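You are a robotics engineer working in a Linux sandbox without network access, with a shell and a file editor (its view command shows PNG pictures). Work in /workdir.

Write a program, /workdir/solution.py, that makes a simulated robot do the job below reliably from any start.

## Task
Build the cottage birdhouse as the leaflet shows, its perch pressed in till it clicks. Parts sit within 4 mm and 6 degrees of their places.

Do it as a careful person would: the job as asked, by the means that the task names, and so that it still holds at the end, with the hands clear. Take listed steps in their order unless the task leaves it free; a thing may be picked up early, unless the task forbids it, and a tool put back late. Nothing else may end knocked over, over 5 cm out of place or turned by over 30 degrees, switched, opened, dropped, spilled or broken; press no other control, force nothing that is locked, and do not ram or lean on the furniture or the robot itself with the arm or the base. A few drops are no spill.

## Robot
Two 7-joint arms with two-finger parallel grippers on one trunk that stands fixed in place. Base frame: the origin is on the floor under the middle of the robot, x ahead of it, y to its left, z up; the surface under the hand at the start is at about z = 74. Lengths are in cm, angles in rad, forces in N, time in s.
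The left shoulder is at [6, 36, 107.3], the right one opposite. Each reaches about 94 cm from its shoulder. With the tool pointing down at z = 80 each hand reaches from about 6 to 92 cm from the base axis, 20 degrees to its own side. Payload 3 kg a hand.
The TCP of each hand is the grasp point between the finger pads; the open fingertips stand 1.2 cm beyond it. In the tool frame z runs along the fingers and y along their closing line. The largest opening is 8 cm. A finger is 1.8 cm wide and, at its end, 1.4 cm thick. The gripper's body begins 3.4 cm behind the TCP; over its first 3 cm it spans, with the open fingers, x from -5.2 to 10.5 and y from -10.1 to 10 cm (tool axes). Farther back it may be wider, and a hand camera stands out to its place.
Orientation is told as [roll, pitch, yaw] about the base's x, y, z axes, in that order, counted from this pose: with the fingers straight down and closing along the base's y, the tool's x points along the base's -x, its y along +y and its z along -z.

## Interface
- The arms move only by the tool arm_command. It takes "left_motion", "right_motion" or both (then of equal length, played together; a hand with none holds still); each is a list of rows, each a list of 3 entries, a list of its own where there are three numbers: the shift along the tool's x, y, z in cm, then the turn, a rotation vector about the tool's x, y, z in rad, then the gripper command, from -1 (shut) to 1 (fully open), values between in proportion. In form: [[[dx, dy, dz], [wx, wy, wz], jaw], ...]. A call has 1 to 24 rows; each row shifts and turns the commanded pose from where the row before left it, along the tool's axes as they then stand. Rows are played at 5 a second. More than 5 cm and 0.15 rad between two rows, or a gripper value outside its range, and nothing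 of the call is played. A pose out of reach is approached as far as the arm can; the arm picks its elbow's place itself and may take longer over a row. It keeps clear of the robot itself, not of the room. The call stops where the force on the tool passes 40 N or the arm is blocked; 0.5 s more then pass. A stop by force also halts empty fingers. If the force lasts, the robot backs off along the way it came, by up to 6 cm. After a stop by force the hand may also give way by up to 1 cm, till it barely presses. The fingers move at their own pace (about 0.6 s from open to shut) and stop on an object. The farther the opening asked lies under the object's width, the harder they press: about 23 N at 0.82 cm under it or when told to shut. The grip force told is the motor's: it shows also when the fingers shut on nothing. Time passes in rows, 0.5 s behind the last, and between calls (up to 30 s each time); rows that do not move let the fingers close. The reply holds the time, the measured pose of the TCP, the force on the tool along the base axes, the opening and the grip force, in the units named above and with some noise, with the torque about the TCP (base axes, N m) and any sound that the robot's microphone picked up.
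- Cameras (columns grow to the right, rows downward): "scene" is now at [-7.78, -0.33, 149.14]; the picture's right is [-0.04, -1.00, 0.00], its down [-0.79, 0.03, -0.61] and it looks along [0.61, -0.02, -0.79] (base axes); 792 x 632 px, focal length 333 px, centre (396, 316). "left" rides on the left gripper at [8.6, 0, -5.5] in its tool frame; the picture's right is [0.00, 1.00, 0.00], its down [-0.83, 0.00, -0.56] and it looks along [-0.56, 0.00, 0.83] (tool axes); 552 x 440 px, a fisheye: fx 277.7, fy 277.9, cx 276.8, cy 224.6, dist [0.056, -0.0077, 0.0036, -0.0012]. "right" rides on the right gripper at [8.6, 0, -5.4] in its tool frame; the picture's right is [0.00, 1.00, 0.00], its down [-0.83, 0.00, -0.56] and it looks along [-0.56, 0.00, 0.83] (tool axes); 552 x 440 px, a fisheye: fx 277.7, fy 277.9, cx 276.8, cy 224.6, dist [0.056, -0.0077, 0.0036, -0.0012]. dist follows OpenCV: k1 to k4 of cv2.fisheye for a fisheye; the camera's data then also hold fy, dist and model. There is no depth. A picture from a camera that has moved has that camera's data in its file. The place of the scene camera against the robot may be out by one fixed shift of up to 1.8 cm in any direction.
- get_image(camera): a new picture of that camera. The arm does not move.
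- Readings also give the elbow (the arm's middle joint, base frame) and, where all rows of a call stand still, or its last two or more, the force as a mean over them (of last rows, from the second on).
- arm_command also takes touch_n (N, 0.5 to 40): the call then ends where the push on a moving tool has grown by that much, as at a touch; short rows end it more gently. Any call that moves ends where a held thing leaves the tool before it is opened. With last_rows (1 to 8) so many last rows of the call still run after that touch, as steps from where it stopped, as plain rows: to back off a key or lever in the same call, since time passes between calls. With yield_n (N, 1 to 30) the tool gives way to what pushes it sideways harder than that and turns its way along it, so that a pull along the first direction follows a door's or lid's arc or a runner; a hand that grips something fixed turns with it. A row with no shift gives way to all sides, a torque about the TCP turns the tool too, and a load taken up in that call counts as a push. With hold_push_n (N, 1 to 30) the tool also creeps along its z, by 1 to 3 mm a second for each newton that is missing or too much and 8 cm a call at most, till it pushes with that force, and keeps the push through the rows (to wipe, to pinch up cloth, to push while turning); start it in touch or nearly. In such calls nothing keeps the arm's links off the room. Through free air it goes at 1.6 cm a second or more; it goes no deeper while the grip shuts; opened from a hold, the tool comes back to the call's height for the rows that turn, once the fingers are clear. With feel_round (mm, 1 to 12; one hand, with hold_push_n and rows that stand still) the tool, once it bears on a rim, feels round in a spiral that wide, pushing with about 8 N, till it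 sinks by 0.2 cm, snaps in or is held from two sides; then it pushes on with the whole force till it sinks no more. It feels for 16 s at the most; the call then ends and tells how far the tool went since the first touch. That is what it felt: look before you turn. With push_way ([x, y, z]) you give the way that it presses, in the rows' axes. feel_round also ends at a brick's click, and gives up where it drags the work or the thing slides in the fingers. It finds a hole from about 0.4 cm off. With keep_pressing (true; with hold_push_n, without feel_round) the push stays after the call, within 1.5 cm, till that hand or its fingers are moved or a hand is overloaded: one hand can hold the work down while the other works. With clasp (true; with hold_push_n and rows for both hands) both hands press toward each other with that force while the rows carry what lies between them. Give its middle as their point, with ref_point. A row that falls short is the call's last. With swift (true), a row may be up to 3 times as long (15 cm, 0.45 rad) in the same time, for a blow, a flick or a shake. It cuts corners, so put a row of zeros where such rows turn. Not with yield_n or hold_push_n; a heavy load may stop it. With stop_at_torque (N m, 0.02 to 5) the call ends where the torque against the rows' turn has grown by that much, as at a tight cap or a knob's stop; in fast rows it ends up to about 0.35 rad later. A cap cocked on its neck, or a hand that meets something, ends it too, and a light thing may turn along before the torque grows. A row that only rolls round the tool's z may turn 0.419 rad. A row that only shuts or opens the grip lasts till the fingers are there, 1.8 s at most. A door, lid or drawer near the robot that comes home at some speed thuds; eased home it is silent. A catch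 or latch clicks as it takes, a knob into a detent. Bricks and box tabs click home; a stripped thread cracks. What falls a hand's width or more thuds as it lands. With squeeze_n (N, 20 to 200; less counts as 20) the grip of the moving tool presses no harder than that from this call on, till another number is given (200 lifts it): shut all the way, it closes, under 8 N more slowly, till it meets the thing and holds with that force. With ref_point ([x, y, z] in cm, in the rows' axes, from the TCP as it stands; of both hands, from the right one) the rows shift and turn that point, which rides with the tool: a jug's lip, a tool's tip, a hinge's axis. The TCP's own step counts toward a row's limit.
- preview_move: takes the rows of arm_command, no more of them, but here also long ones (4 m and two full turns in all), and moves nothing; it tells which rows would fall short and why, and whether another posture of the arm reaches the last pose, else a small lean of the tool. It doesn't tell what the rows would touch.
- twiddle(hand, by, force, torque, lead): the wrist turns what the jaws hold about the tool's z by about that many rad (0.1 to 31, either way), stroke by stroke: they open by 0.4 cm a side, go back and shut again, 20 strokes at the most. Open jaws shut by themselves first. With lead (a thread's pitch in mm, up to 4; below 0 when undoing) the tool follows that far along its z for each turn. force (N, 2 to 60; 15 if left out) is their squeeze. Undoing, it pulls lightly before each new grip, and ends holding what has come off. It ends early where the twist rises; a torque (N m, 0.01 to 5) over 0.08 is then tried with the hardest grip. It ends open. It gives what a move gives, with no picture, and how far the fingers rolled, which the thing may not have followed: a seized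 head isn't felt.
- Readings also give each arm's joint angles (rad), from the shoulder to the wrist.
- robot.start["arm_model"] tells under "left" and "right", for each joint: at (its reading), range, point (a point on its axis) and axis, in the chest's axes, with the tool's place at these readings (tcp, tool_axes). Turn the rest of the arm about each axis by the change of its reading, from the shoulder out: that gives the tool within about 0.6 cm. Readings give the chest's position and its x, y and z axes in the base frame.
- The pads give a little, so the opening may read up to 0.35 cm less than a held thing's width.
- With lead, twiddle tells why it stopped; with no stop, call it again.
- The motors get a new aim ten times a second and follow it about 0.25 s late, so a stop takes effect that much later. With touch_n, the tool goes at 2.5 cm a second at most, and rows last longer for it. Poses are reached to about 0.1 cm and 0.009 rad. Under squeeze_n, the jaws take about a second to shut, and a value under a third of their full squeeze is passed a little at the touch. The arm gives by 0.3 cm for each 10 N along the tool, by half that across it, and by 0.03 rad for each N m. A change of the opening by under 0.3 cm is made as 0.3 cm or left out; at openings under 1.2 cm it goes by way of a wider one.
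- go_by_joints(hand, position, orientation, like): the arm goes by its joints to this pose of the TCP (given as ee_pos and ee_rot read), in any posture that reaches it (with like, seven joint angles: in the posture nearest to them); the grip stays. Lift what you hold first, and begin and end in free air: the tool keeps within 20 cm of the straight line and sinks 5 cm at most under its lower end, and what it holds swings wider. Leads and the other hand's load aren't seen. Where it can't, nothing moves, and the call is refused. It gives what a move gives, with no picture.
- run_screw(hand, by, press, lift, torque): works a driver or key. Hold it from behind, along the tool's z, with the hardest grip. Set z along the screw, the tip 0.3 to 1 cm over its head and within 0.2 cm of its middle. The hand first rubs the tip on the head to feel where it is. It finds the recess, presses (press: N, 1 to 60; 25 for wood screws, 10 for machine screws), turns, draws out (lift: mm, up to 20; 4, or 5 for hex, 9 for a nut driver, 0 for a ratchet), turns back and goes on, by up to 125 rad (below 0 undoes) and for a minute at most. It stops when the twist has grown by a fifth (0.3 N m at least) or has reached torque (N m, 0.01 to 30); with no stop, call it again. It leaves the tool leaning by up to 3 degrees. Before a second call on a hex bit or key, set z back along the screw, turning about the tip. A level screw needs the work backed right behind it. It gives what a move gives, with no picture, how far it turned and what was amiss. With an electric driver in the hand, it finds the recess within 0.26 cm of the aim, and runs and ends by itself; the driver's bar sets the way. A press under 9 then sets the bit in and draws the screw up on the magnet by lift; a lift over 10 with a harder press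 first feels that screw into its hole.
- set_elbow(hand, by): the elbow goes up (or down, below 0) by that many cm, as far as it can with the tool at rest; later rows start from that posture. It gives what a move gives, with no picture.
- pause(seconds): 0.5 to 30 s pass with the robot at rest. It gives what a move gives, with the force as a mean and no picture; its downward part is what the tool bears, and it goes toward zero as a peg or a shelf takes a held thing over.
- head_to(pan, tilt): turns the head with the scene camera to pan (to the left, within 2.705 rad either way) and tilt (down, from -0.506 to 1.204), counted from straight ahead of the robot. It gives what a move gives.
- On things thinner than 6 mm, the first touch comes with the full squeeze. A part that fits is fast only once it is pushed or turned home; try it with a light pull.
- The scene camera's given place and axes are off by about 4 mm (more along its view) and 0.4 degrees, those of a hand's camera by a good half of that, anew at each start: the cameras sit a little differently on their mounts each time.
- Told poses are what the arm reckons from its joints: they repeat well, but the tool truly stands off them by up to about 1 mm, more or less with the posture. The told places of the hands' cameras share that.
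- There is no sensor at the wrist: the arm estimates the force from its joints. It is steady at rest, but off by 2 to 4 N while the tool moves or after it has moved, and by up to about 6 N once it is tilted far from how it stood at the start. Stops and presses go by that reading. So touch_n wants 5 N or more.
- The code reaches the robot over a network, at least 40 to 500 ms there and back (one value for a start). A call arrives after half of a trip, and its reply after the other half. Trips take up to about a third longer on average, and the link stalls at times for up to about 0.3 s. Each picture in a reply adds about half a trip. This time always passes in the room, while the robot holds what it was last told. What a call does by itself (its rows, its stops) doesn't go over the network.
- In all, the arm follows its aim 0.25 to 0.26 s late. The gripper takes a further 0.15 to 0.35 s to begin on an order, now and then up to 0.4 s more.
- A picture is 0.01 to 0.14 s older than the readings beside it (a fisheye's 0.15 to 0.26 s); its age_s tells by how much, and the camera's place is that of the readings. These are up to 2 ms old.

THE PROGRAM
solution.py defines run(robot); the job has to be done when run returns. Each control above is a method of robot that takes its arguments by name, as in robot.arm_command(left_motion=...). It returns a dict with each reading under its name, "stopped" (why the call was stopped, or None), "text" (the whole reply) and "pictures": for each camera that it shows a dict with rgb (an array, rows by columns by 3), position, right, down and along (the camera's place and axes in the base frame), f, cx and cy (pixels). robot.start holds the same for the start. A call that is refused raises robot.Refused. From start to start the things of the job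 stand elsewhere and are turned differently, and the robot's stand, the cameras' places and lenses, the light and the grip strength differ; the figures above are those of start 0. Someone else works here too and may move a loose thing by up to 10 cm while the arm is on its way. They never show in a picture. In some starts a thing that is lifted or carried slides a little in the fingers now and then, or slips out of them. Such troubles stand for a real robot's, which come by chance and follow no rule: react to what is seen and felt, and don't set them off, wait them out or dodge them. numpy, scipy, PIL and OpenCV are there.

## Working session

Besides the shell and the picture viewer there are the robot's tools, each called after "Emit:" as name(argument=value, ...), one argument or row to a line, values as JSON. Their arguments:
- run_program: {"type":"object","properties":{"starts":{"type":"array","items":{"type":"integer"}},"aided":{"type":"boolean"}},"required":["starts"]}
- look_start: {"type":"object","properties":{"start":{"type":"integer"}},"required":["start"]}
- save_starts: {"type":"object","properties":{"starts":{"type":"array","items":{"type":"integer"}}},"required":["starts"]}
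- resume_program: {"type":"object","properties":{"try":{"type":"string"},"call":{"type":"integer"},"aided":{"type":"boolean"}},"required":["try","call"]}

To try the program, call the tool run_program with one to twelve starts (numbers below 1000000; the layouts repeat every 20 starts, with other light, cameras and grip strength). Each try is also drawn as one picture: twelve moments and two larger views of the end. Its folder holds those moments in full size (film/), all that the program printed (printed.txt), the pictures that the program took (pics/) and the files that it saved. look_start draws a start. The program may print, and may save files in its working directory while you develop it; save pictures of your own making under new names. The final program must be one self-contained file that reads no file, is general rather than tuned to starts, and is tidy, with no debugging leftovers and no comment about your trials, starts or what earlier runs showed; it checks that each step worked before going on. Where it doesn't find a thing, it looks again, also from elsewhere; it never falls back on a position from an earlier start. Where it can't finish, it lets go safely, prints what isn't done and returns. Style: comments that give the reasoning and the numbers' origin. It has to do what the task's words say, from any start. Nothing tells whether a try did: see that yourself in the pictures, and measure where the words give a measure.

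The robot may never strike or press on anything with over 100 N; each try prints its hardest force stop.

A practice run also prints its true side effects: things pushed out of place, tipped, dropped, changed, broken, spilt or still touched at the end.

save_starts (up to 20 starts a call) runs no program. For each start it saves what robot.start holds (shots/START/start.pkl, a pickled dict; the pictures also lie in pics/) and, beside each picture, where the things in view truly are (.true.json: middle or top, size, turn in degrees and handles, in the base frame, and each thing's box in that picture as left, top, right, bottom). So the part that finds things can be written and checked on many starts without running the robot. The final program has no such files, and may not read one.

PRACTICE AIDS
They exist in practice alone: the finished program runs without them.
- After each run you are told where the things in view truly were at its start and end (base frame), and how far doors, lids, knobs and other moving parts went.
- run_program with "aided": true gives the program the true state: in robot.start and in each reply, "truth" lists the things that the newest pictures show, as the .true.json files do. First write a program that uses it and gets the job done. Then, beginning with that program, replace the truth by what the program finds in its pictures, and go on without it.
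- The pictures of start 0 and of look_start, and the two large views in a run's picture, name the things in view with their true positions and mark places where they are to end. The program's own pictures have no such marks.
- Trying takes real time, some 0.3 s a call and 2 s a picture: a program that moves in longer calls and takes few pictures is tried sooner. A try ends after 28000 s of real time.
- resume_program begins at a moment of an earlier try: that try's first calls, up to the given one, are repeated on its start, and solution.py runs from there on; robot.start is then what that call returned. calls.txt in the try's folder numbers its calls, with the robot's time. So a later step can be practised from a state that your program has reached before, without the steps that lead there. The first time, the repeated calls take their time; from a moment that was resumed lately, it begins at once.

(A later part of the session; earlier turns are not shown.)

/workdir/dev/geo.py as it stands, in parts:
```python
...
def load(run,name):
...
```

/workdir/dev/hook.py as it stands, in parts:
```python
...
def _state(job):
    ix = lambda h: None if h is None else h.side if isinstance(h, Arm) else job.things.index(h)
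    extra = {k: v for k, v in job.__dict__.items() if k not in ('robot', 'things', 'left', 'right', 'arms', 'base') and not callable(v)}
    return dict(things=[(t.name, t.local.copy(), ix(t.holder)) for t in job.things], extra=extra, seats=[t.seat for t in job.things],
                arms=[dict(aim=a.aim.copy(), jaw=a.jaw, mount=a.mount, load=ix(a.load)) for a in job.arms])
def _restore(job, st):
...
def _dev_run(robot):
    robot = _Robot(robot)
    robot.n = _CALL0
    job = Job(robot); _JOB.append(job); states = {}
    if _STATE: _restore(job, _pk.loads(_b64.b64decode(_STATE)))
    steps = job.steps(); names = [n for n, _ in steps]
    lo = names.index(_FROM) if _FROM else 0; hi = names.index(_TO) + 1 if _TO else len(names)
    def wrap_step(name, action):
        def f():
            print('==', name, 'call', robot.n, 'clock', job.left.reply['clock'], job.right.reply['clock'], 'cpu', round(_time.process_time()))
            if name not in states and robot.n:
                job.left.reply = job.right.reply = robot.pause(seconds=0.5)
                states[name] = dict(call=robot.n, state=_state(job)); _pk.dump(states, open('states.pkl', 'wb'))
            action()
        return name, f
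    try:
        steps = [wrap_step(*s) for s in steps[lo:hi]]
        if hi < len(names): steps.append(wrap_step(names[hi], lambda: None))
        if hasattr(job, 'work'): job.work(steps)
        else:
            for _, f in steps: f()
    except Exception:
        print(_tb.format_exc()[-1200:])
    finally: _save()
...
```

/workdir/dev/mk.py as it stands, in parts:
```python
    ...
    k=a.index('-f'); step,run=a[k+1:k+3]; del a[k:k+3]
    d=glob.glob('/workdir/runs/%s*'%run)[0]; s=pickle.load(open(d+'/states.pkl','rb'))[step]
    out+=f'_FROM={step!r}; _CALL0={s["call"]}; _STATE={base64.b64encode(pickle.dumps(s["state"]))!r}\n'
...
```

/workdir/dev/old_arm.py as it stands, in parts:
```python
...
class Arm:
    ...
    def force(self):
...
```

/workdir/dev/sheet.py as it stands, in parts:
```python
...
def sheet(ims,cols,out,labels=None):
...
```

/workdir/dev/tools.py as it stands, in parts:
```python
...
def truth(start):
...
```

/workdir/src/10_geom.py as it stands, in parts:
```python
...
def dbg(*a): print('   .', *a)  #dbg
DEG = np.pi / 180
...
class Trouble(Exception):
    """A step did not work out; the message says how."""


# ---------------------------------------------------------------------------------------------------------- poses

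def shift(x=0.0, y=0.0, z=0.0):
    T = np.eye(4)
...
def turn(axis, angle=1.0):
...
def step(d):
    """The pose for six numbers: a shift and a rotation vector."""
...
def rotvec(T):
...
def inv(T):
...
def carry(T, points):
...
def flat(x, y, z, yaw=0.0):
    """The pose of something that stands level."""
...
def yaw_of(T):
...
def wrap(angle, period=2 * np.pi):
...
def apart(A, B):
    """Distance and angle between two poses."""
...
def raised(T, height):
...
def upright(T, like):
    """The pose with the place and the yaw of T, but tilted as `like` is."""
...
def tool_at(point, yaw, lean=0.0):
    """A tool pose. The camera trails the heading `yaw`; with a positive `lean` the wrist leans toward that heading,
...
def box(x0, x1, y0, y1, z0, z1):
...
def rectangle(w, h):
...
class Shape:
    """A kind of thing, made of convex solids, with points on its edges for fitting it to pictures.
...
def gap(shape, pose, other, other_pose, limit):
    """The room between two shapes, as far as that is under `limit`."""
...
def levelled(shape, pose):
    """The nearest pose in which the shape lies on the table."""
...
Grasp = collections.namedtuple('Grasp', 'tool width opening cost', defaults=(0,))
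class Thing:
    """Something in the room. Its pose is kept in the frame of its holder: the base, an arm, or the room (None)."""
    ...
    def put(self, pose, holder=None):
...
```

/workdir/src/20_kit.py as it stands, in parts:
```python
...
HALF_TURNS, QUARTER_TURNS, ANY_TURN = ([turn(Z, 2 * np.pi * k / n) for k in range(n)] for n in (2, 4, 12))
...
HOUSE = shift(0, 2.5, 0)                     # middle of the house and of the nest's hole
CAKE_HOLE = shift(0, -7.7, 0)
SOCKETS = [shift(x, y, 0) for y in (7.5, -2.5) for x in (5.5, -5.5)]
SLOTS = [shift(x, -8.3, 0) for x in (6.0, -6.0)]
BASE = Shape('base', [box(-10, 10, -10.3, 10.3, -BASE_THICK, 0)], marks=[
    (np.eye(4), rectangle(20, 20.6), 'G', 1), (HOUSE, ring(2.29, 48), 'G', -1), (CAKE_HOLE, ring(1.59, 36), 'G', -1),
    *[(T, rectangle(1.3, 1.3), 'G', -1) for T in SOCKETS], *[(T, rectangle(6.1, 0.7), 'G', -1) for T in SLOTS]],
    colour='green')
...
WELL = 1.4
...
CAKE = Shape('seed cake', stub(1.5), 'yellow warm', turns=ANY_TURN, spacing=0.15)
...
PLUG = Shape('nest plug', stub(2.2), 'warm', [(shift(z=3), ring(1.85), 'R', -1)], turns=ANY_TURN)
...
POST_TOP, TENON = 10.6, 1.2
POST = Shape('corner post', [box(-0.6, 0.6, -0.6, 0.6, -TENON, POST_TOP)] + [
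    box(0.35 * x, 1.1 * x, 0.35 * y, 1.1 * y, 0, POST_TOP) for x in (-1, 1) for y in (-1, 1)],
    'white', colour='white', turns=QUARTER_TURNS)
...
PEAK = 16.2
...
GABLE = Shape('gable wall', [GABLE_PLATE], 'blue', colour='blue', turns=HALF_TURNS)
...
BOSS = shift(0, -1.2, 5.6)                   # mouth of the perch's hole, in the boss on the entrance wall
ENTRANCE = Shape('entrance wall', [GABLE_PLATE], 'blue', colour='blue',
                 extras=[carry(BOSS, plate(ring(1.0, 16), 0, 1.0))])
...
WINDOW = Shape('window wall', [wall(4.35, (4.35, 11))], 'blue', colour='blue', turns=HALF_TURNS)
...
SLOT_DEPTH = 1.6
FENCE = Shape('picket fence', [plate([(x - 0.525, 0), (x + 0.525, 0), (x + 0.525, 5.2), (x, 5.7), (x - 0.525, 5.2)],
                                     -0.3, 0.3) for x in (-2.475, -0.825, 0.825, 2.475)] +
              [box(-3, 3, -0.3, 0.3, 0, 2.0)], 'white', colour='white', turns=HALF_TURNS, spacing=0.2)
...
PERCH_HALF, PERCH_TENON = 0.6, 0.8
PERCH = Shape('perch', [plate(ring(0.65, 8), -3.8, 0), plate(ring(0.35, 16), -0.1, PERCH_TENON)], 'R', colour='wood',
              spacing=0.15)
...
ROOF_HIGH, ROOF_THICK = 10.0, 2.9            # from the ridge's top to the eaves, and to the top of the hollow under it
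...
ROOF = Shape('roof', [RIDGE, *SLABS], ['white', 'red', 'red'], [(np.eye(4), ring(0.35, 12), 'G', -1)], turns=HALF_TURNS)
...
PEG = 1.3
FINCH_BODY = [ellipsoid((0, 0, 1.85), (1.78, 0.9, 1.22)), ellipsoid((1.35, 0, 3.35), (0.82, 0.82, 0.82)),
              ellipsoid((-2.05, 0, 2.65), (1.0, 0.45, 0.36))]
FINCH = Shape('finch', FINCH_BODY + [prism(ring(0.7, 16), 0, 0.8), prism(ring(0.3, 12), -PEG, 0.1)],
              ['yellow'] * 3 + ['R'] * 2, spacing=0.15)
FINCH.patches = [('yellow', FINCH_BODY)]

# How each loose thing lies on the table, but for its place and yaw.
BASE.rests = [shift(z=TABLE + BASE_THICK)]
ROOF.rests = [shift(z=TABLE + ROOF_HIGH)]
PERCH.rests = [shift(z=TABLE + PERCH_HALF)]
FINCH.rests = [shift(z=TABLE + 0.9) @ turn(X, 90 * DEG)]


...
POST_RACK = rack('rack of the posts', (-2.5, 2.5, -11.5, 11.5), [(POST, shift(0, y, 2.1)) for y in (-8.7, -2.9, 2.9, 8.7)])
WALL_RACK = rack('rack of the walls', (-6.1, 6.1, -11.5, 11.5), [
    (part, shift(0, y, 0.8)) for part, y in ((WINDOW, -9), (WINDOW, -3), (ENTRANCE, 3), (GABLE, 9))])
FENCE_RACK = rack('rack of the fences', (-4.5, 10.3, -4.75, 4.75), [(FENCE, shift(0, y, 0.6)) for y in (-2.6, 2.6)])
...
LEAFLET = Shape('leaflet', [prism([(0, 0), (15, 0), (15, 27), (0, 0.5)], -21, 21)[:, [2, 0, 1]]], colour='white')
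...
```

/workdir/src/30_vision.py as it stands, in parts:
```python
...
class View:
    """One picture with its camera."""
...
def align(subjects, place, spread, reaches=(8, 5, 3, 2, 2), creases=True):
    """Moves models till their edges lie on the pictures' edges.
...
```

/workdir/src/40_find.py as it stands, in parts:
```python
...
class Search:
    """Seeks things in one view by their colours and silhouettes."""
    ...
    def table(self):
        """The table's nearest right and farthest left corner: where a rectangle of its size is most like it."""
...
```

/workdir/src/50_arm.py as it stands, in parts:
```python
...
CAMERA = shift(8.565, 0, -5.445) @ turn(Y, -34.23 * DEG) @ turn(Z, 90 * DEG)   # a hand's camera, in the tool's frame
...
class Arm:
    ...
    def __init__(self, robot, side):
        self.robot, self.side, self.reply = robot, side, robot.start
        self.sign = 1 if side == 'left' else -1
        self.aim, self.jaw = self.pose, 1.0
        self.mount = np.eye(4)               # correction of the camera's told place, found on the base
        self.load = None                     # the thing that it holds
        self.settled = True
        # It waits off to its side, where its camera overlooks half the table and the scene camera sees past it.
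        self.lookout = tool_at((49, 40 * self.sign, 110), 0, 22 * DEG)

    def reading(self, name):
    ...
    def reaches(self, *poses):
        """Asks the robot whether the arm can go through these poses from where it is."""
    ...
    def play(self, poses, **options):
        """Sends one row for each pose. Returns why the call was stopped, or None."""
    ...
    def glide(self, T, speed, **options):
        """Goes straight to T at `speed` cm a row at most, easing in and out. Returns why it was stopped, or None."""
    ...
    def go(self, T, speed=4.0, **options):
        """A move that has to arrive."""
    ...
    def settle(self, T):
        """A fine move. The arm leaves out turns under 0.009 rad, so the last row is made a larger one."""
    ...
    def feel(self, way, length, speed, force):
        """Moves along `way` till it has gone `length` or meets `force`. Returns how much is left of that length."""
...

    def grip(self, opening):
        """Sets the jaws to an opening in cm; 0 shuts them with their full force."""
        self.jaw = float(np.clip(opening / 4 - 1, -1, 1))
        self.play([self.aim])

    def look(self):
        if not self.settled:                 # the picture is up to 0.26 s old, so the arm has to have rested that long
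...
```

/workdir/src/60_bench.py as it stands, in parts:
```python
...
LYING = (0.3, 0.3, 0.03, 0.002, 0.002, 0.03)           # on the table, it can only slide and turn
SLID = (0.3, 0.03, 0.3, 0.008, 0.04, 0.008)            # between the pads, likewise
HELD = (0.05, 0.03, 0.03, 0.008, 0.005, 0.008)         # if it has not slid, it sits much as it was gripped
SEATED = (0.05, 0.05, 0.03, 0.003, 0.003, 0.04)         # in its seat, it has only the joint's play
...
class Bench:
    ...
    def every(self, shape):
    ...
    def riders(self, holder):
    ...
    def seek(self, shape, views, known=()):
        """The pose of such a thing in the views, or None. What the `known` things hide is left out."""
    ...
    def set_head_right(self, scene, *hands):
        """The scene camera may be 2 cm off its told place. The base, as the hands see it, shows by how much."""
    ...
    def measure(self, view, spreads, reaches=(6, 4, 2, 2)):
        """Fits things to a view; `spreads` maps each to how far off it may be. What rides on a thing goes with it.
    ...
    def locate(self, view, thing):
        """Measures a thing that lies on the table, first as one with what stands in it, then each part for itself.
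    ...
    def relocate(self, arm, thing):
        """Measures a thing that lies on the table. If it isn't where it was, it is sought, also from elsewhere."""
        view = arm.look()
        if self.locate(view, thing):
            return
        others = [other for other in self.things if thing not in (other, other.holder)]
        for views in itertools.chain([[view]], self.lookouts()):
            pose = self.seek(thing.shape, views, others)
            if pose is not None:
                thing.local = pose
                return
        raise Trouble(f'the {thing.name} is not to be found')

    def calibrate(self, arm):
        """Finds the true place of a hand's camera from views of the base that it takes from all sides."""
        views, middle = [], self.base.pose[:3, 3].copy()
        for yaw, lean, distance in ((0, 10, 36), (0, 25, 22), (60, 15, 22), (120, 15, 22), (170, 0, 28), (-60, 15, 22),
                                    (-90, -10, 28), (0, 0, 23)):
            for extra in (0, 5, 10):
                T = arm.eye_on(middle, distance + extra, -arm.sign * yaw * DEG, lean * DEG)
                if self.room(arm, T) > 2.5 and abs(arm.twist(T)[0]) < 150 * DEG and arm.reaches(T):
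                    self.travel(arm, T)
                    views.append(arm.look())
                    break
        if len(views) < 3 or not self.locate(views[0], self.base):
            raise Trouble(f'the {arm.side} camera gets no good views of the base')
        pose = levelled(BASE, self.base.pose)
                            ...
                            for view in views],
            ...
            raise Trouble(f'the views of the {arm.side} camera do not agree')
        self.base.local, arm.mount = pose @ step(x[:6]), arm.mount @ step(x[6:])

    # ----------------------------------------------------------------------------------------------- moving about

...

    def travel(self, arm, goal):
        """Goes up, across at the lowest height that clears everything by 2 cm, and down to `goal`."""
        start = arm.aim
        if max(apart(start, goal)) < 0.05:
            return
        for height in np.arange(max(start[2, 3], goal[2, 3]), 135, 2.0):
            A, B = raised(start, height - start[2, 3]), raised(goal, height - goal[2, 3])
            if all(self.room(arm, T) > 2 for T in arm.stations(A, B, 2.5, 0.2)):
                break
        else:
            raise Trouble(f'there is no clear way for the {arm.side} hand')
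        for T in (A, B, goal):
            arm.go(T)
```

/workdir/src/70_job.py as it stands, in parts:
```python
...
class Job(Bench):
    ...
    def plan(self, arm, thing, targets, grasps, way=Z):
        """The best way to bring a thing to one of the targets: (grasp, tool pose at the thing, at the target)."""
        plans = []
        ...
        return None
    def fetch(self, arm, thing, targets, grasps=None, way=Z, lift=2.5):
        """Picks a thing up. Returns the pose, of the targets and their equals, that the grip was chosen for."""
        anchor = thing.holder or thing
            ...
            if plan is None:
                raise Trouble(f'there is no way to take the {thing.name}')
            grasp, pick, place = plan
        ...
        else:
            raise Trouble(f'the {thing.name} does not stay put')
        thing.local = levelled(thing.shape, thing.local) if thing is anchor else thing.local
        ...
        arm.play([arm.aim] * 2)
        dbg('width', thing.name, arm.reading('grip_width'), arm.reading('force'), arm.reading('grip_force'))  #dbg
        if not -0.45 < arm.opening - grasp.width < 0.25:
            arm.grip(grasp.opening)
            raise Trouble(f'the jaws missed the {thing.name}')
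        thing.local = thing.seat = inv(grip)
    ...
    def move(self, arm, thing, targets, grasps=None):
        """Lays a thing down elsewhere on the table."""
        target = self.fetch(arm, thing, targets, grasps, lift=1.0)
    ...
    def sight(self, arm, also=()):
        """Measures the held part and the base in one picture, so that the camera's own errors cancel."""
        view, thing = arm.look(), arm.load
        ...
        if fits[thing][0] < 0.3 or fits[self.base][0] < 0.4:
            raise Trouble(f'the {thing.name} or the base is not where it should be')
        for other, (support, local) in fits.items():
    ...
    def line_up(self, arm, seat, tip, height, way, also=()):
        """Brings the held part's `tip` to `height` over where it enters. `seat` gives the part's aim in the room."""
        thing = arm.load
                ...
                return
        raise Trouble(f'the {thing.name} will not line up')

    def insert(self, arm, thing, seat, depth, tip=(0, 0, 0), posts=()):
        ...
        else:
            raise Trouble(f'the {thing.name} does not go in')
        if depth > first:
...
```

```bash
cd /workdir
cat > src/70_hands.py <<'E'


# ------------------------------------------------------------------------------------------------- handling things

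# Where a part does not go in at the measured place, it is tried beside it, by about the joint's play and then twice that.
NUDGES = [(0, 0), (0, 0)] + [(r * x, r * y) for r in (0.08, 0.16) for x, y in ((0, 1), (0, -1), (1, 0), (-1, 0))]


class Hands(Bench):
    """Picking things up, laying them down and putting them into their seats."""

    def options(self, arm, thing, pose, grasp, way=Z):
        """Yields (cost, tool pose) for each clear way to have the hand on a thing at `pose`, coming from `way`."""
        tools = [pose @ T @ grasp.tool for T in thing.shape.turns]
        for twist, tool in sorted(((abs(arm.twist(tool)[0]), tool) for tool in tools), key=lambda t: t[0]):
            if twist < 155 * DEG:
                room = min(self.room(arm, shift(*(k * way)) @ tool, grasp.opening, (thing, thing.holder, self.base), 1.5)
                           for k in (0, 2.5, 7))
                if room > 0.25:
                    yield twist ** 2 / 2 + 3 * (1.5 - min(room, 1.5)), tool

    def plan(self, arm, thing, targets, grasps, way=Z):
        """The best way to bring a thing to one of the targets: (grasp, tool pose at the thing, at the target)."""
        plans = []
        for grasp in grasps:
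            picks = list(itertools.islice(self.options(arm, thing, thing.pose, grasp), 4))
            places = [option for target in targets if picks
                      for option in itertools.islice(self.options(arm, thing, target, grasp, way), 4)]
            plans += [(grasp.cost + a + b, grasp, pick, place) for a, pick in picks for b, place in places]
        for _, grasp, pick, place in sorted(plans, key=lambda plan: plan[0])[:12]:
            if arm.reaches(raised(pick, 8), pick, raised(pick, 8), raised(place, 12), place):
                return grasp, pick, place
        return None

    def fetch(self, arm, thing, targets, grasps, way=Z):
        """Picks a thing up. Returns the pose, of the targets and their equals, that the grip was chosen for."""
        for _ in range(4):
            plan = self.plan(arm, thing, targets, grasps, way)
            if plan is None:
                raise OutOfReach(f'there is no way to take the {thing.name}')
            grasp, pick, place = plan
            grip, expected = inv(thing.pose) @ pick, thing.pose
            self.travel(arm, raised(pick, 7), grasp.opening)
            # Only a thing that was seen just now, from straight above, and found where it should be, is reached for.
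            if self.relocate(arm, thing.holder or thing) and apart(thing.pose, expected)[0] < 1.0 and apart(
                    thing.pose, expected)[1] < 0.15:
                break
        else:
            raise Trouble(f'the {thing.name} does not stay put')
        # A part that leans in its rack is gripped as if it stood straight; the pads then straighten it.
        pose = upright(thing.pose, thing.holder.pose @ thing.seat) if thing.holder else thing.pose
        pick = upright(pose, levelled(thing.shape, pose)) @ grip
        arm.settle(raised(pick, 5))
        arm.go(pick, 0.6, touch_n=8)
        arm.grip(0)
        dbg('width', thing.name, arm.reading('grip_width'), arm.reading('force'), arm.reading('grip_force'))  #dbg
        if not -0.45 < arm.opening - grasp.width < 0.25:
            arm.grip(grasp.opening)
            raise Trouble(f'the jaws missed the {thing.name}')
        lift = 2.5 if thing.holder else 1.0                        # out of the rack, or just off the table
        thing.local = thing.seat = inv(grip)
        thing.holder, arm.load = arm, thing
        arm.go(raised(arm.aim, lift), 0.6)
        return place @ inv(grip)

    def release(self, arm, holder, way=Z, length=6.0):
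        """Opens by 5 mm a side, which disturbs no neighbour, and draws back."""
        arm.load.put(arm.load.pose, holder)
        arm.load = None
        arm.grip(arm.opening + 1.0)
        arm.go(shift(*(length * way)) @ arm.aim, 1.5)

    def move(self, arm, thing, targets):
        """Lays a thing down elsewhere on the table."""
        target = self.fetch(arm, thing, targets, thing.shape.handles or thing.shape.grasps)
        self.travel(arm, raised(target, 1.0) @ inv(thing.local))
        arm.feel(-Z, 1.05, 0.2, 7)
        self.release(arm, None)
        self.relocate(arm, thing)

    def sight(self, arm, also=()):
        """Measures the held part and the base in one picture, so that the camera's own errors cancel."""
        view, thing = arm.look(), arm.load
        self.base.local, thing.local = levelled(BASE, self.base.local), thing.seat
        fits = self.measure(view, {thing: SLID, self.base: LYING}, (14, 9, 5, 3, 2))
        self.base.local, slid = levelled(BASE, fits[self.base][1]), fits[thing][1]
        # One picture tells depth poorly, so small changes in the grip are not believed in full.
        if np.linalg.norm(carry(slid, thing.shape.corners) - carry(thing.seat, thing.shape.corners), axis=1).max() > 0.25:
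            thing.local = thing.seat = slid
        for other in also:
            other.local = other.seat
        fits = self.measure(view, {thing: HELD, self.base: LYING, **dict.fromkeys(also, SEATED)}, (4, 3, 2, 2))
        if fits[thing][0] < 0.3 or fits[self.base][0] < 0.4:
            raise Trouble(f'the {thing.name} or the base is not where it should be')
        for other, (support, local) in fits.items():
            if support > 0.3:
                other.local = local
        return view

    def line_up(self, arm, seat, tip, height, way, also=()):
        """Brings the held part's `tip` to `height` over where it enters. `seat` gives the part's aim in the room."""
        thing = arm.load
        for attempt in range(5):
            view = self.sight(arm, also=also)
            want, have = shift(*(height * way)) @ seat(), view.tool @ thing.local
            error = carry(want, tip) - carry(have, tip)
            askew = rotvec(want @ inv(have))
            dbg('line_up', error.round(3), askew.round(3))  #dbg
            across = np.linalg.norm(np.cross(error, way))
            if np.linalg.norm(askew) > 0.012 and attempt < 2:
                arm.settle(want @ inv(thing.local))
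                continue
            if across > 0.025 or abs(error @ way) > 0.1:
                arm.glide(shift(*error) @ arm.aim, 0.8)
            if across < 0.15:
                return
        raise Trouble(f'the {thing.name} will not line up')

    def insert(self, arm, seat, depth, posts=()):
        """Puts the held part down into its seat on the base, which is `depth` deep; a wall, between its two `posts`."""
        thing = arm.load
        tip = (0, 0, thing.shape.corners[:, 2].min())

        def aim():
            if not posts:
                return self.base.pose @ seat
            a, b = (carry(post.pose, (0, 0, POST_TOP)) for post in posts)
            yaw = yaw_of(self.base.pose @ seat)
            return flat(*(a + b)[:2] / 2, self.base.pose[2, 3], yaw + wrap(np.arctan2(*(b - a)[1::-1]) - yaw, np.pi))

        self.travel(arm, raised(self.base.pose @ seat, depth + 2.5) @ inv(thing.local))
        self.sight(arm, posts)
        arm.settle(raised(aim(), depth + 0.4) @ inv(thing.local))
        first = min(depth, 1.6)
        for x, y in NUDGES:
            self.line_up(arm, lambda: aim() @ shift(x, y), tip, depth + 0.4, Z, posts)
            left = arm.feel(-Z, first + 0.5, 0.12, 7)
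            dbg('left', round(left, 2), arm.reading('force'))  #dbg
            if left < 0.4:
                break
            arm.go(raised(arm.aim, first + 0.5 - left), 0.5)
        else:
            raise Trouble(f'the {thing.name} does not go in')
        if depth > first:
            left = arm.feel(-Z, depth - first + left - 0.5, 0.4, 8)
            left = arm.feel(-Z, 0.5 + left, 0.12, 7)
            dbg('left', round(left, 2), arm.reading('force'))  #dbg
        self.release(arm, self.base)
        dbg('rel', (inv(seat) @ thing.local)[:3, 3])  #dbg
        thing.local = thing.seat = seat
        self.locate(arm.look(), self.base)
E
cat > src/80_job.py <<'E'


# --------------------------------------------------------------------------------------------------------- the job

# A step of the leaflet: the hand that does it, the part, its seat on the base, and how far it goes down into that.
Step = collections.namedtuple('Step', 'side shape seat depth')
ENTRANCE_SEAT, ROOF_SEAT = flat(0, -2.5, 0), HOUSE @ shift(z=PEAK + ROOF_THICK)
STEPS = [Step('right', CAKE, raised(CAKE_HOLE, -WELL), WELL), Step('right', PLUG, raised(HOUSE, -WELL), WELL),
         *[Step('left', POST, socket, TENON) for socket in SOCKETS], Step('left', GABLE, flat(0, 7.5, 0), POST_TOP),
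         *[Step('left', WINDOW, flat(x, 2.5, 0, 90 * DEG), POST_TOP) for x in (5.5, -5.5)],
         Step('left', ENTRANCE, ENTRANCE_SEAT, POST_TOP), Step('right', PERCH, ENTRANCE_SEAT @ BOSS, PERCH_TENON),
         *[Step('right', FENCE, raised(slot, -SLOT_DEPTH), SLOT_DEPTH) for slot in SLOTS],
         Step('right', ROOF, ROOF_SEAT, 1.6), Step('right', FINCH, ROOF_SEAT, PEG)]
SMALL = (CAKE, PLUG, PERCH, FINCH)           # the parts that lie about loose and are easily moved out of the way
# While the perch is pressed in, the open fingers of the other hand stand behind the rear posts, at about its height.
BACKING = tool_at((0, 10.0, 8.5), 90 * DEG, 20 * DEG)


class Job(Hands):
    """The steps of the leaflet."""

    def loose(self, shape):
        return [thing for thing in self.every(shape) if thing.holder is not self.base]

    def targets(self, task):
        """Where a step's part may be put, and from which side. The finch goes in along the ridge and is then turned."""
        seats = [task.seat @ T for T in QUARTER_TURNS[1::2]] if task.shape is FINCH else [task.seat]
        return [self.base.pose @ seat for seat in seats], -self.base.pose[:3, 1] if task.shape is PERCH else Z

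    def fits(self, thing, pose, room, spared=()):
        """Would the thing lie on the table at this pose, with that much room round it?"""
        xy = carry(pose, thing.shape.corners)[:, :2]
        return ((xy > self.table[0] + 2.5) & (xy < self.table[1] - 2.5)).all() and all(
            gap(thing.shape, pose, other.shape, other.pose, room) >= room
            for other in self.things if other is not thing and other.shape not in spared)

    def rehearse(self, site):
        """Goes through the job in thought, with the base at `site`. Returns the small parts that would first have to
        be moved, or None if the hands would lack room in any case."""
        before, everything = [(thing, thing.local, thing.holder) for thing in self.things], self.things
        blocking = [t for t in everything if t.shape in SMALL and gap(BASE, site, t.shape, t.pose, 1.5) < 1.5]
        self.base.local, self.things = site, [thing for thing in everything if thing not in blocking]
        try:
            for task in STEPS:
                arm, (targets, way) = getattr(self, task.side), self.targets(task)
                things = [t for t in everything if t.shape is task.shape and t.holder is not self.base]
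                grasps = [grasp for grasp in task.shape.grasps
                          if any(any(self.options(arm, things[0], T, grasp, way)) for T in targets)]
                if not grasps or task.shape is PERCH and self.room(self.left, site @ BACKING, 8, self.riders(self.base)) < 1.5:
                    return None
                thing = next((t for t in things for grasp in grasps if any(self.options(arm, t, t.pose, grasp))), None)
                if thing is None and task.shape not in SMALL:
                    return None
                if thing is None and things[0] not in blocking:
                    blocking.append(things[0])
                thing = thing or things[0]
                thing.local, thing.holder = task.seat, self.base
                self.things += [thing] * (thing not in self.things)
            return blocking
        finally:
            self.things = everything
            for thing, local, holder in before:
                thing.local, thing.holder = local, holder

    def choose_site(self):
        """The perch goes in from the front, so the base has to face the robot, where both arms reach well: that is
        round x = 54, y = -3, and no farther out than the left hand can back the house. Returns site and blockers."""
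        here = levelled(BASE, self.base.pose)
        sites = [here] + [flat(x, y, here[2, 3], yaw * DEG) for x in range(44, 68, 2) for y in range(-24, 14, 2)
                          for yaw in (-90, -102, -78)]
        ranked = []
        for site in sites:
            x, y, askew = *site[:2, 3], abs(wrap(yaw_of(site) + 90 * DEG))
            if askew < 16 * DEG and np.hypot(x + 11, y - 36) < 80 and self.fits(self.base, site, 1.5, SMALL):
                ranked.append((np.hypot(x - 54, y + 3) / 5 + askew / (8 * DEG) + (site is not here), site))
        best, cost = None, np.inf
        for price, site in sorted(ranked, key=lambda r: r[0]):
            # Moving a part aside counts as much as 10 cm off the best place.
            if price + 2 * sum(gap(BASE, site, t.shape, t.pose, 1.5) < 1.5 for t in self.things if t.shape in SMALL) < cost:
                blocking = self.rehearse(site)
                if blocking is not None and price + 2 * len(blocking) < cost:
                    best, cost = (site, blocking), price + 2 * len(blocking)
        if best is None:
            raise Trouble('there is no room for the house')
        return best

    def set_aside(self, thing, site):
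        """Lays a small part where it is in nobody's way, and can be taken again when the house stands at `site`."""
        arm, house = self.right, Thing(HOUSE_SPACE, site)
        rest = levelled(thing.shape, thing.pose)
        spots = [flat(x, y, 0, yaw * DEG) @ shift(*-rest[:2, 3]) @ rest for x in range(34, 72, 3)
                 for y in range(-62, 10, 3) for yaw in (0, 45, -45, 90, -90, 135, -135, 180)]
        spots.sort(key=lambda T: apart(T, rest)[0] / 10 + apart(T, rest)[1] + min(
            abs(arm.twist(T @ U @ grasp.tool)[0]) for U in thing.shape.turns for grasp in thing.shape.grasps) ** 2)
        self.things.append(house)
        good = list(itertools.islice((T for T in spots if self.fits(thing, T, 3.0) and any(
            any(self.options(arm, thing, T, grasp)) for grasp in thing.shape.grasps)), 6))
        self.things.remove(house)
        self.move(arm, thing, good)

    def place_base(self):
        if not self.right.calibrated:
            self.calibrate(self.right)
        site, blocking = self.choose_site()
        dbg('site', site[:2, 3], round(yaw_of(site) / DEG), [t.name for t in blocking])  #dbg
        for thing in blocking:
            self.set_aside(thing, site)
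        for _ in range(4):
            distance, angle = apart(self.base.pose, site)
            if distance < 0.8 and angle < 4 * DEG:
                return
            try:
                self.move(self.right, self.base, [site])
            except OutOfReach:               # the wrist can't do a half turn in one go; the base is square enough for two
                self.move(self.right, self.base, [site @ T for T in QUARTER_TURNS[1::2]])
        raise Trouble('the base does not get to its place')

    def fit(self, task):
        """Does one step of the leaflet."""
        arm = getattr(self, task.side)
        other = self.left if arm is self.right else self.right
        self.travel(other, other.lookout)
        if not arm.calibrated:
            self.calibrate(arm)
        targets, way = self.targets(task)
        things = self.loose(task.shape)
        thing = next((t for t in things if self.plan(arm, t, targets, t.shape.grasps, way)), things[0])
        seat = inv(self.base.pose) @ self.fetch(arm, thing, targets, thing.shape.grasps, way)
        if task.shape is PERCH:
            return self.press_perch()
        posts = [post for post in self.every(POST) if task.depth == POST_TOP and apart(post.seat, seat)[0] < 6]
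        self.insert(arm, seat, task.depth, posts)

    def press_perch(self):
        left, right, perch, wall = self.left, self.right, self.right.load, self.every(ENTRANCE)[0]
        self.travel(left, self.base.pose @ shift(0, 1.5, 8) @ BACKING, 8)
        self.relocate(left, self.base)
        left.go(self.base.pose @ shift(0, 1.0, 0) @ BACKING, 0.6, touch_n=7)
        left.go(self.base.pose @ BACKING, 0.3)
        out = -self.base.pose[:3, 1]
        self.travel(right, shift(*(3 * out)) @ wall.pose @ BOSS @ inv(perch.local))
        self.sight(right, [wall])
        right.settle(shift(*((PERCH_TENON + 0.3) * out)) @ wall.pose @ BOSS @ inv(perch.local))
        self.line_up(right, lambda: wall.pose @ BOSS, (0, PERCH_TENON, 0), PERCH_TENON + 0.3, out, [wall])
        left_ = right.feel(-out, PERCH_TENON + 0.6, 0.1, 7)
        dbg('left', left_, right.reading('force'))  #dbg
        self.sight(right, also=[wall])
        dbg('perch', (inv(wall.pose @ BOSS) @ perch.pose)[:3, 3])  #dbg
        p0 = right.pose
        right.play([right.aim] * 3, hold_push_n=28, feel_round=3, push_way=(right.aim[:3, :3].T @ -out).round(3).tolist())
        dbg(right.reply['text'][:900], (right.pose - p0)[:3, 3])  #dbg
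        right.aim = right.pose
        self.sight(right, also=[wall])
        dbg('perch', (inv(wall.pose @ BOSS) @ perch.pose)[:3, 3])  #dbg
        self.release(right, self.base, out, 3)
        perch.seat = wall.seat @ BOSS
        left.go(shift(*(-1.0 * out)) @ left.aim, 0.5)
        left.go(raised(left.aim, 10))
        self.travel(left, left.lookout)
        self.locate(right.look(), self.base)

    def steps(self):
        counts = collections.Counter()
        steps = [('survey', self.survey), ('base', self.place_base)]
        for task in STEPS:
            counts[task.shape] += 1
            number = str(counts[task.shape]) if sum(s.shape is task.shape for s in STEPS) > 1 else ''
            steps.append((f'{task.shape.name} {number}'.strip(), functools.partial(self.fit, task)))
        return steps
E
rm src/70_job.py
python3 - <<'E'
p='/workdir/src/10_geom.py'; s=open(p).read()
s=s.replace('''says how."""
''','''says how."""


class OutOfReach(Trouble):
    """There is no way to take a thing as it lies."""
''',1)
open(p,'w').write(s)
p='/workdir/src/20_kit.py'; s=open(p).read()
s=s.replace('''FINCH.patches = [('yellow', FINCH_BODY)]
''','''FINCH.patches = [('yellow', FINCH_BODY)]
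# It lies on a flank, so it is taken by breast and rump, with the camera over its back, and stood up by a level hand.
FINCH.handles = [Grasp(turn(X, -90 * DEG) @ tool_at((0, -1.4, 0.45), yaw * DEG), 3.5, 5.2) for yaw in (90, -90)]
FINCH.grasps = FINCH.handles[:1]

# The room that the finished house takes up, in the base's frame.
HOUSE_SPACE = Shape('house', [BASE.corners, box(-9, 9, -9, 10, 0, 19)])
''')
open(p,'w').write(s)
p='/workdir/src/50_arm.py'; s=open(p).read()
s=s.replace('''        self.load = None                     # the thing that it holds
        self.settled = True
''','''        self.load = None                     # the thing that it holds
        self.calibrated, self.settled = False, True
''')
s=s.replace('''        self.play([self.aim])

    def look''','''        self.play([self.aim] * 4)            # the jaws take up to 0.75 s to begin and 0.6 s to travel

    def look''')
open(p,'w').write(s)
p='/workdir/src/60_bench.py'; s=open(p).read()
s=s.replace("arm.mount @ step(x[6:])\n","arm.mount @ step(x[6:])\n        arm.calibrated = True\n")
s=s.replace('''    def travel(self, arm, goal):
        """Goes up, across at the lowest height that clears everything by 2 cm, and down to `goal`."""
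        start = arm.aim
        if max(apart(start, goal)) < 0.05:
            return
''','''    def travel(self, arm, goal, opening=None):
        """Goes up, across at the lowest height that clears everything by 2 cm, and down to `goal`."""
        start = arm.aim
''')
s=s.replace('''        for T in (A, B, goal):
            arm.go(T)''','''        arm.go(A)
        if opening is not None:
            arm.set_jaws(opening)
        arm.go(B)
        arm.go(goal)''')
s=s.replace("if all(self.room(arm, T) > 2 for","if all(self.room(arm, T, opening) > 2 for")
s=s.replace('''it is sought, also from elsewhere."""
        view = arm.look()
        if self.locate(view, thing):
            return
''','''it is sought, also from elsewhere.
        Tells whether it was found at the first look."""
        view = arm.look()
        if self.locate(view, thing):
            return True
''')
s=s.replace('''                thing.local = pose
                return
''','''                thing.local = pose
                return False
''')
open(p,'w').write(s)
p='/workdir/src/50_arm.py'; s=open(p).read()
s=s.replace('''    def grip(self, opening):
        """Sets the jaws to an opening in cm; 0 shuts them with their full force."""
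        self.jaw = float(np.clip(opening / 4 - 1, -1, 1))
''','''    def set_jaws(self, opening):
        """Sets the opening, in cm, for the rows to come; 0 shuts the jaws with their full force."""
        self.jaw = float(np.clip(opening / 4 - 1, -1, 1))

    def grip(self, opening):
        self.set_jaws(opening)
''')
open(p,'w').write(s)
p='/workdir/dev/hook.py'; s=open(p).read()
s=s.replace("jaw=a.jaw,","jaw=a.jaw, calibrated=a.calibrated,")
s=s.replace("lo = names.index(_FROM) if _FROM else 0; hi = names.index(_TO) + 1 if _TO else len(names)","ix = lambda k: [i for i, n in enumerate(names) if k in n][0]; lo = ix(_FROM) if _FROM else 0; hi = ix(_TO) + 1 if _TO else len(names)")
open(p,'w').write(s)
p='/workdir/dev/mk.py'; s=open(p).read()
s=s.replace("s=pickle.load(open(d+'/states.pkl','rb'))[step]","s=[v for k,v in pickle.load(open(d+'/states.pkl','rb')).items() if step in k][0]")
open(p,'w').write(s)
E
cat >> dev/tools.py <<'E'
class OffRobot:
    def __init__(s,k): s.start=pickle.load(open(f'/workdir/shots/{k%20}/start.pkl','rb'))
def offline(k):
    """a Job that knows the truth of a layout; leaflet and table from the start's scene picture"""
    r=OffRobot(k); j=Job(r); t=truth(k)
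    for a in j.arms: a.aim=a.lookout; a.reaches=lambda *p:True
    ref={BASE:t['base'][0],ROOF:t['roof'][0],WALL_RACK:t['window'][1]@shift(0,3,-.8),POST_RACK:t['post'][1]@shift(0,2.9,-2.1),FENCE_RACK:t['fence'][0]@shift(0,2.6,-.6),CAKE:t['cake'][0],FINCH:t['finch'][0],PLUG:t['plug'][0],PERCH:t['perch'][0]}
    for sh,T in ref.items():
        th=Thing(sh,T); j.things+=[th]+[Thing(p,U,th) for p,U in sh.stock]
    j.base=j.things[0]; f=f'/workdir/dev/cache_leaf{k%20}.pkl'
    if not os.path.exists(f):
        sc=View(r.start['pictures']['scene']); j.set_head_right.__func__
        x,su=align([(sc,BASE,[])],lambda x:[inv(shift(*x)@sc.pose)@j.base.pose],[1,1,1],(10,8,5,3,2)); sc.pose=shift(*x)@sc.pose
        j.table=Search(sc).table(); pickle.dump((j.table,j.seek(LEAFLET,[sc],j.things)),open(f,'wb'))
    j.table,L=pickle.load(open(f,'rb'))
    if L is not None: j.things.append(Thing(LEAFLET,L))
    return j
def plan_view(j,extra=(),k=3):
    im=np.full((100*k,160*k,3),255,'uint8'); px=lambda P:np.int32(np.c_[80-P[:,1],115-P[:,0]]*k)
    cv2.rectangle(im,*map(tuple,px(j.table).tolist()),(180,200,220),-1)
    for sh,T,c in [(t.shape,t.pose,(0,0,0)) for t in j.things]+list(extra):
        for s in sh.solids: cv2.polylines(im,[cv2.convexHull(px(carry(T,s.corners)))],True,c,1)
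    return im
E
cd dev; python3 - <<'E'
from tools import *
ims=[]
for k in range(20):
    j=offline(k); t0=time.time(); n=[0]; r0=j.rehearse
    def rh(s): n[0]+=1; return r0(s)
    j.rehearse=rh
    try: site,bl=j.choose_site()
    except Trouble as e: print(k,e,n); ims.append(plan_view(j)); continue
    ex=[(BASE,site,(0,160,0))]
    def mv(arm,thing,targets): thing.local=targets[0]; ex.append((thing.shape,thing.local,(0,0,255)))
    j.move=mv; im0=[(t.shape,t.pose,(255,0,0)) for t in bl]
    for t in bl: j.set_aside(t,site)
    print(k,site[:2,3].round(),round(yaw_of(site)/DEG),[t.name for t in bl],n,'%.1fs'%(time.time()-t0),j.rehearse(site)); ims.append(plan_view(j,ex+im0)[30:])
sheet([i[:,40:460] for i in ims],4,'/workdir/view/a.png',[str(k) for k in range(20)])
E
```

```text
0 [60.  0.] -90 [] [4] 0.6s []
1 [54. -4.] -90 [] [2] 0.2s []
2 [52. -4.] -90 [] [2] 0.2s []
3 [ 54. -10.] -90 ['finch'] [3] 0.8s []
4 [60.  0.] -90 ['finch'] [32] 3.0s []
5 [54. -4.] -90 ['perch'] [27] 2.9s []
6 [54. -2.] -90 ['perch'] [3] 0.7s []
7 [54. -2.] -90 ['finch', 'perch'] [13] 2.3s []
8 [58. -2.] -90 [] [8] 0.7s []
9 [56. -6.] -90 [] [3] 0.3s []
10 [54. -4.] -90 ['finch'] [47] 4.6s []
11 [54. -4.] -90 [] [2] 0.2s []
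12 [54.  8.] -90 [] [17] 1.6s []
13 [54. -4.] -90 ['finch', 'perch'] [2] 1.4s []
14 [54. -6.] -90 ['perch'] [2] 0.6s []
15 [54. -4.] -90 ['finch', 'perch'] [2] 1.2s []
16 [54. -4.] -90 ['perch'] [49] 4.8s []
17 [ 50. -14.] -90 ['perch'] [2] 0.7s []
18 [54. -4.] -90 ['perch'] [8] 1.1s []
19 [52. -2.] -90 [] [3] 0.2s []
```

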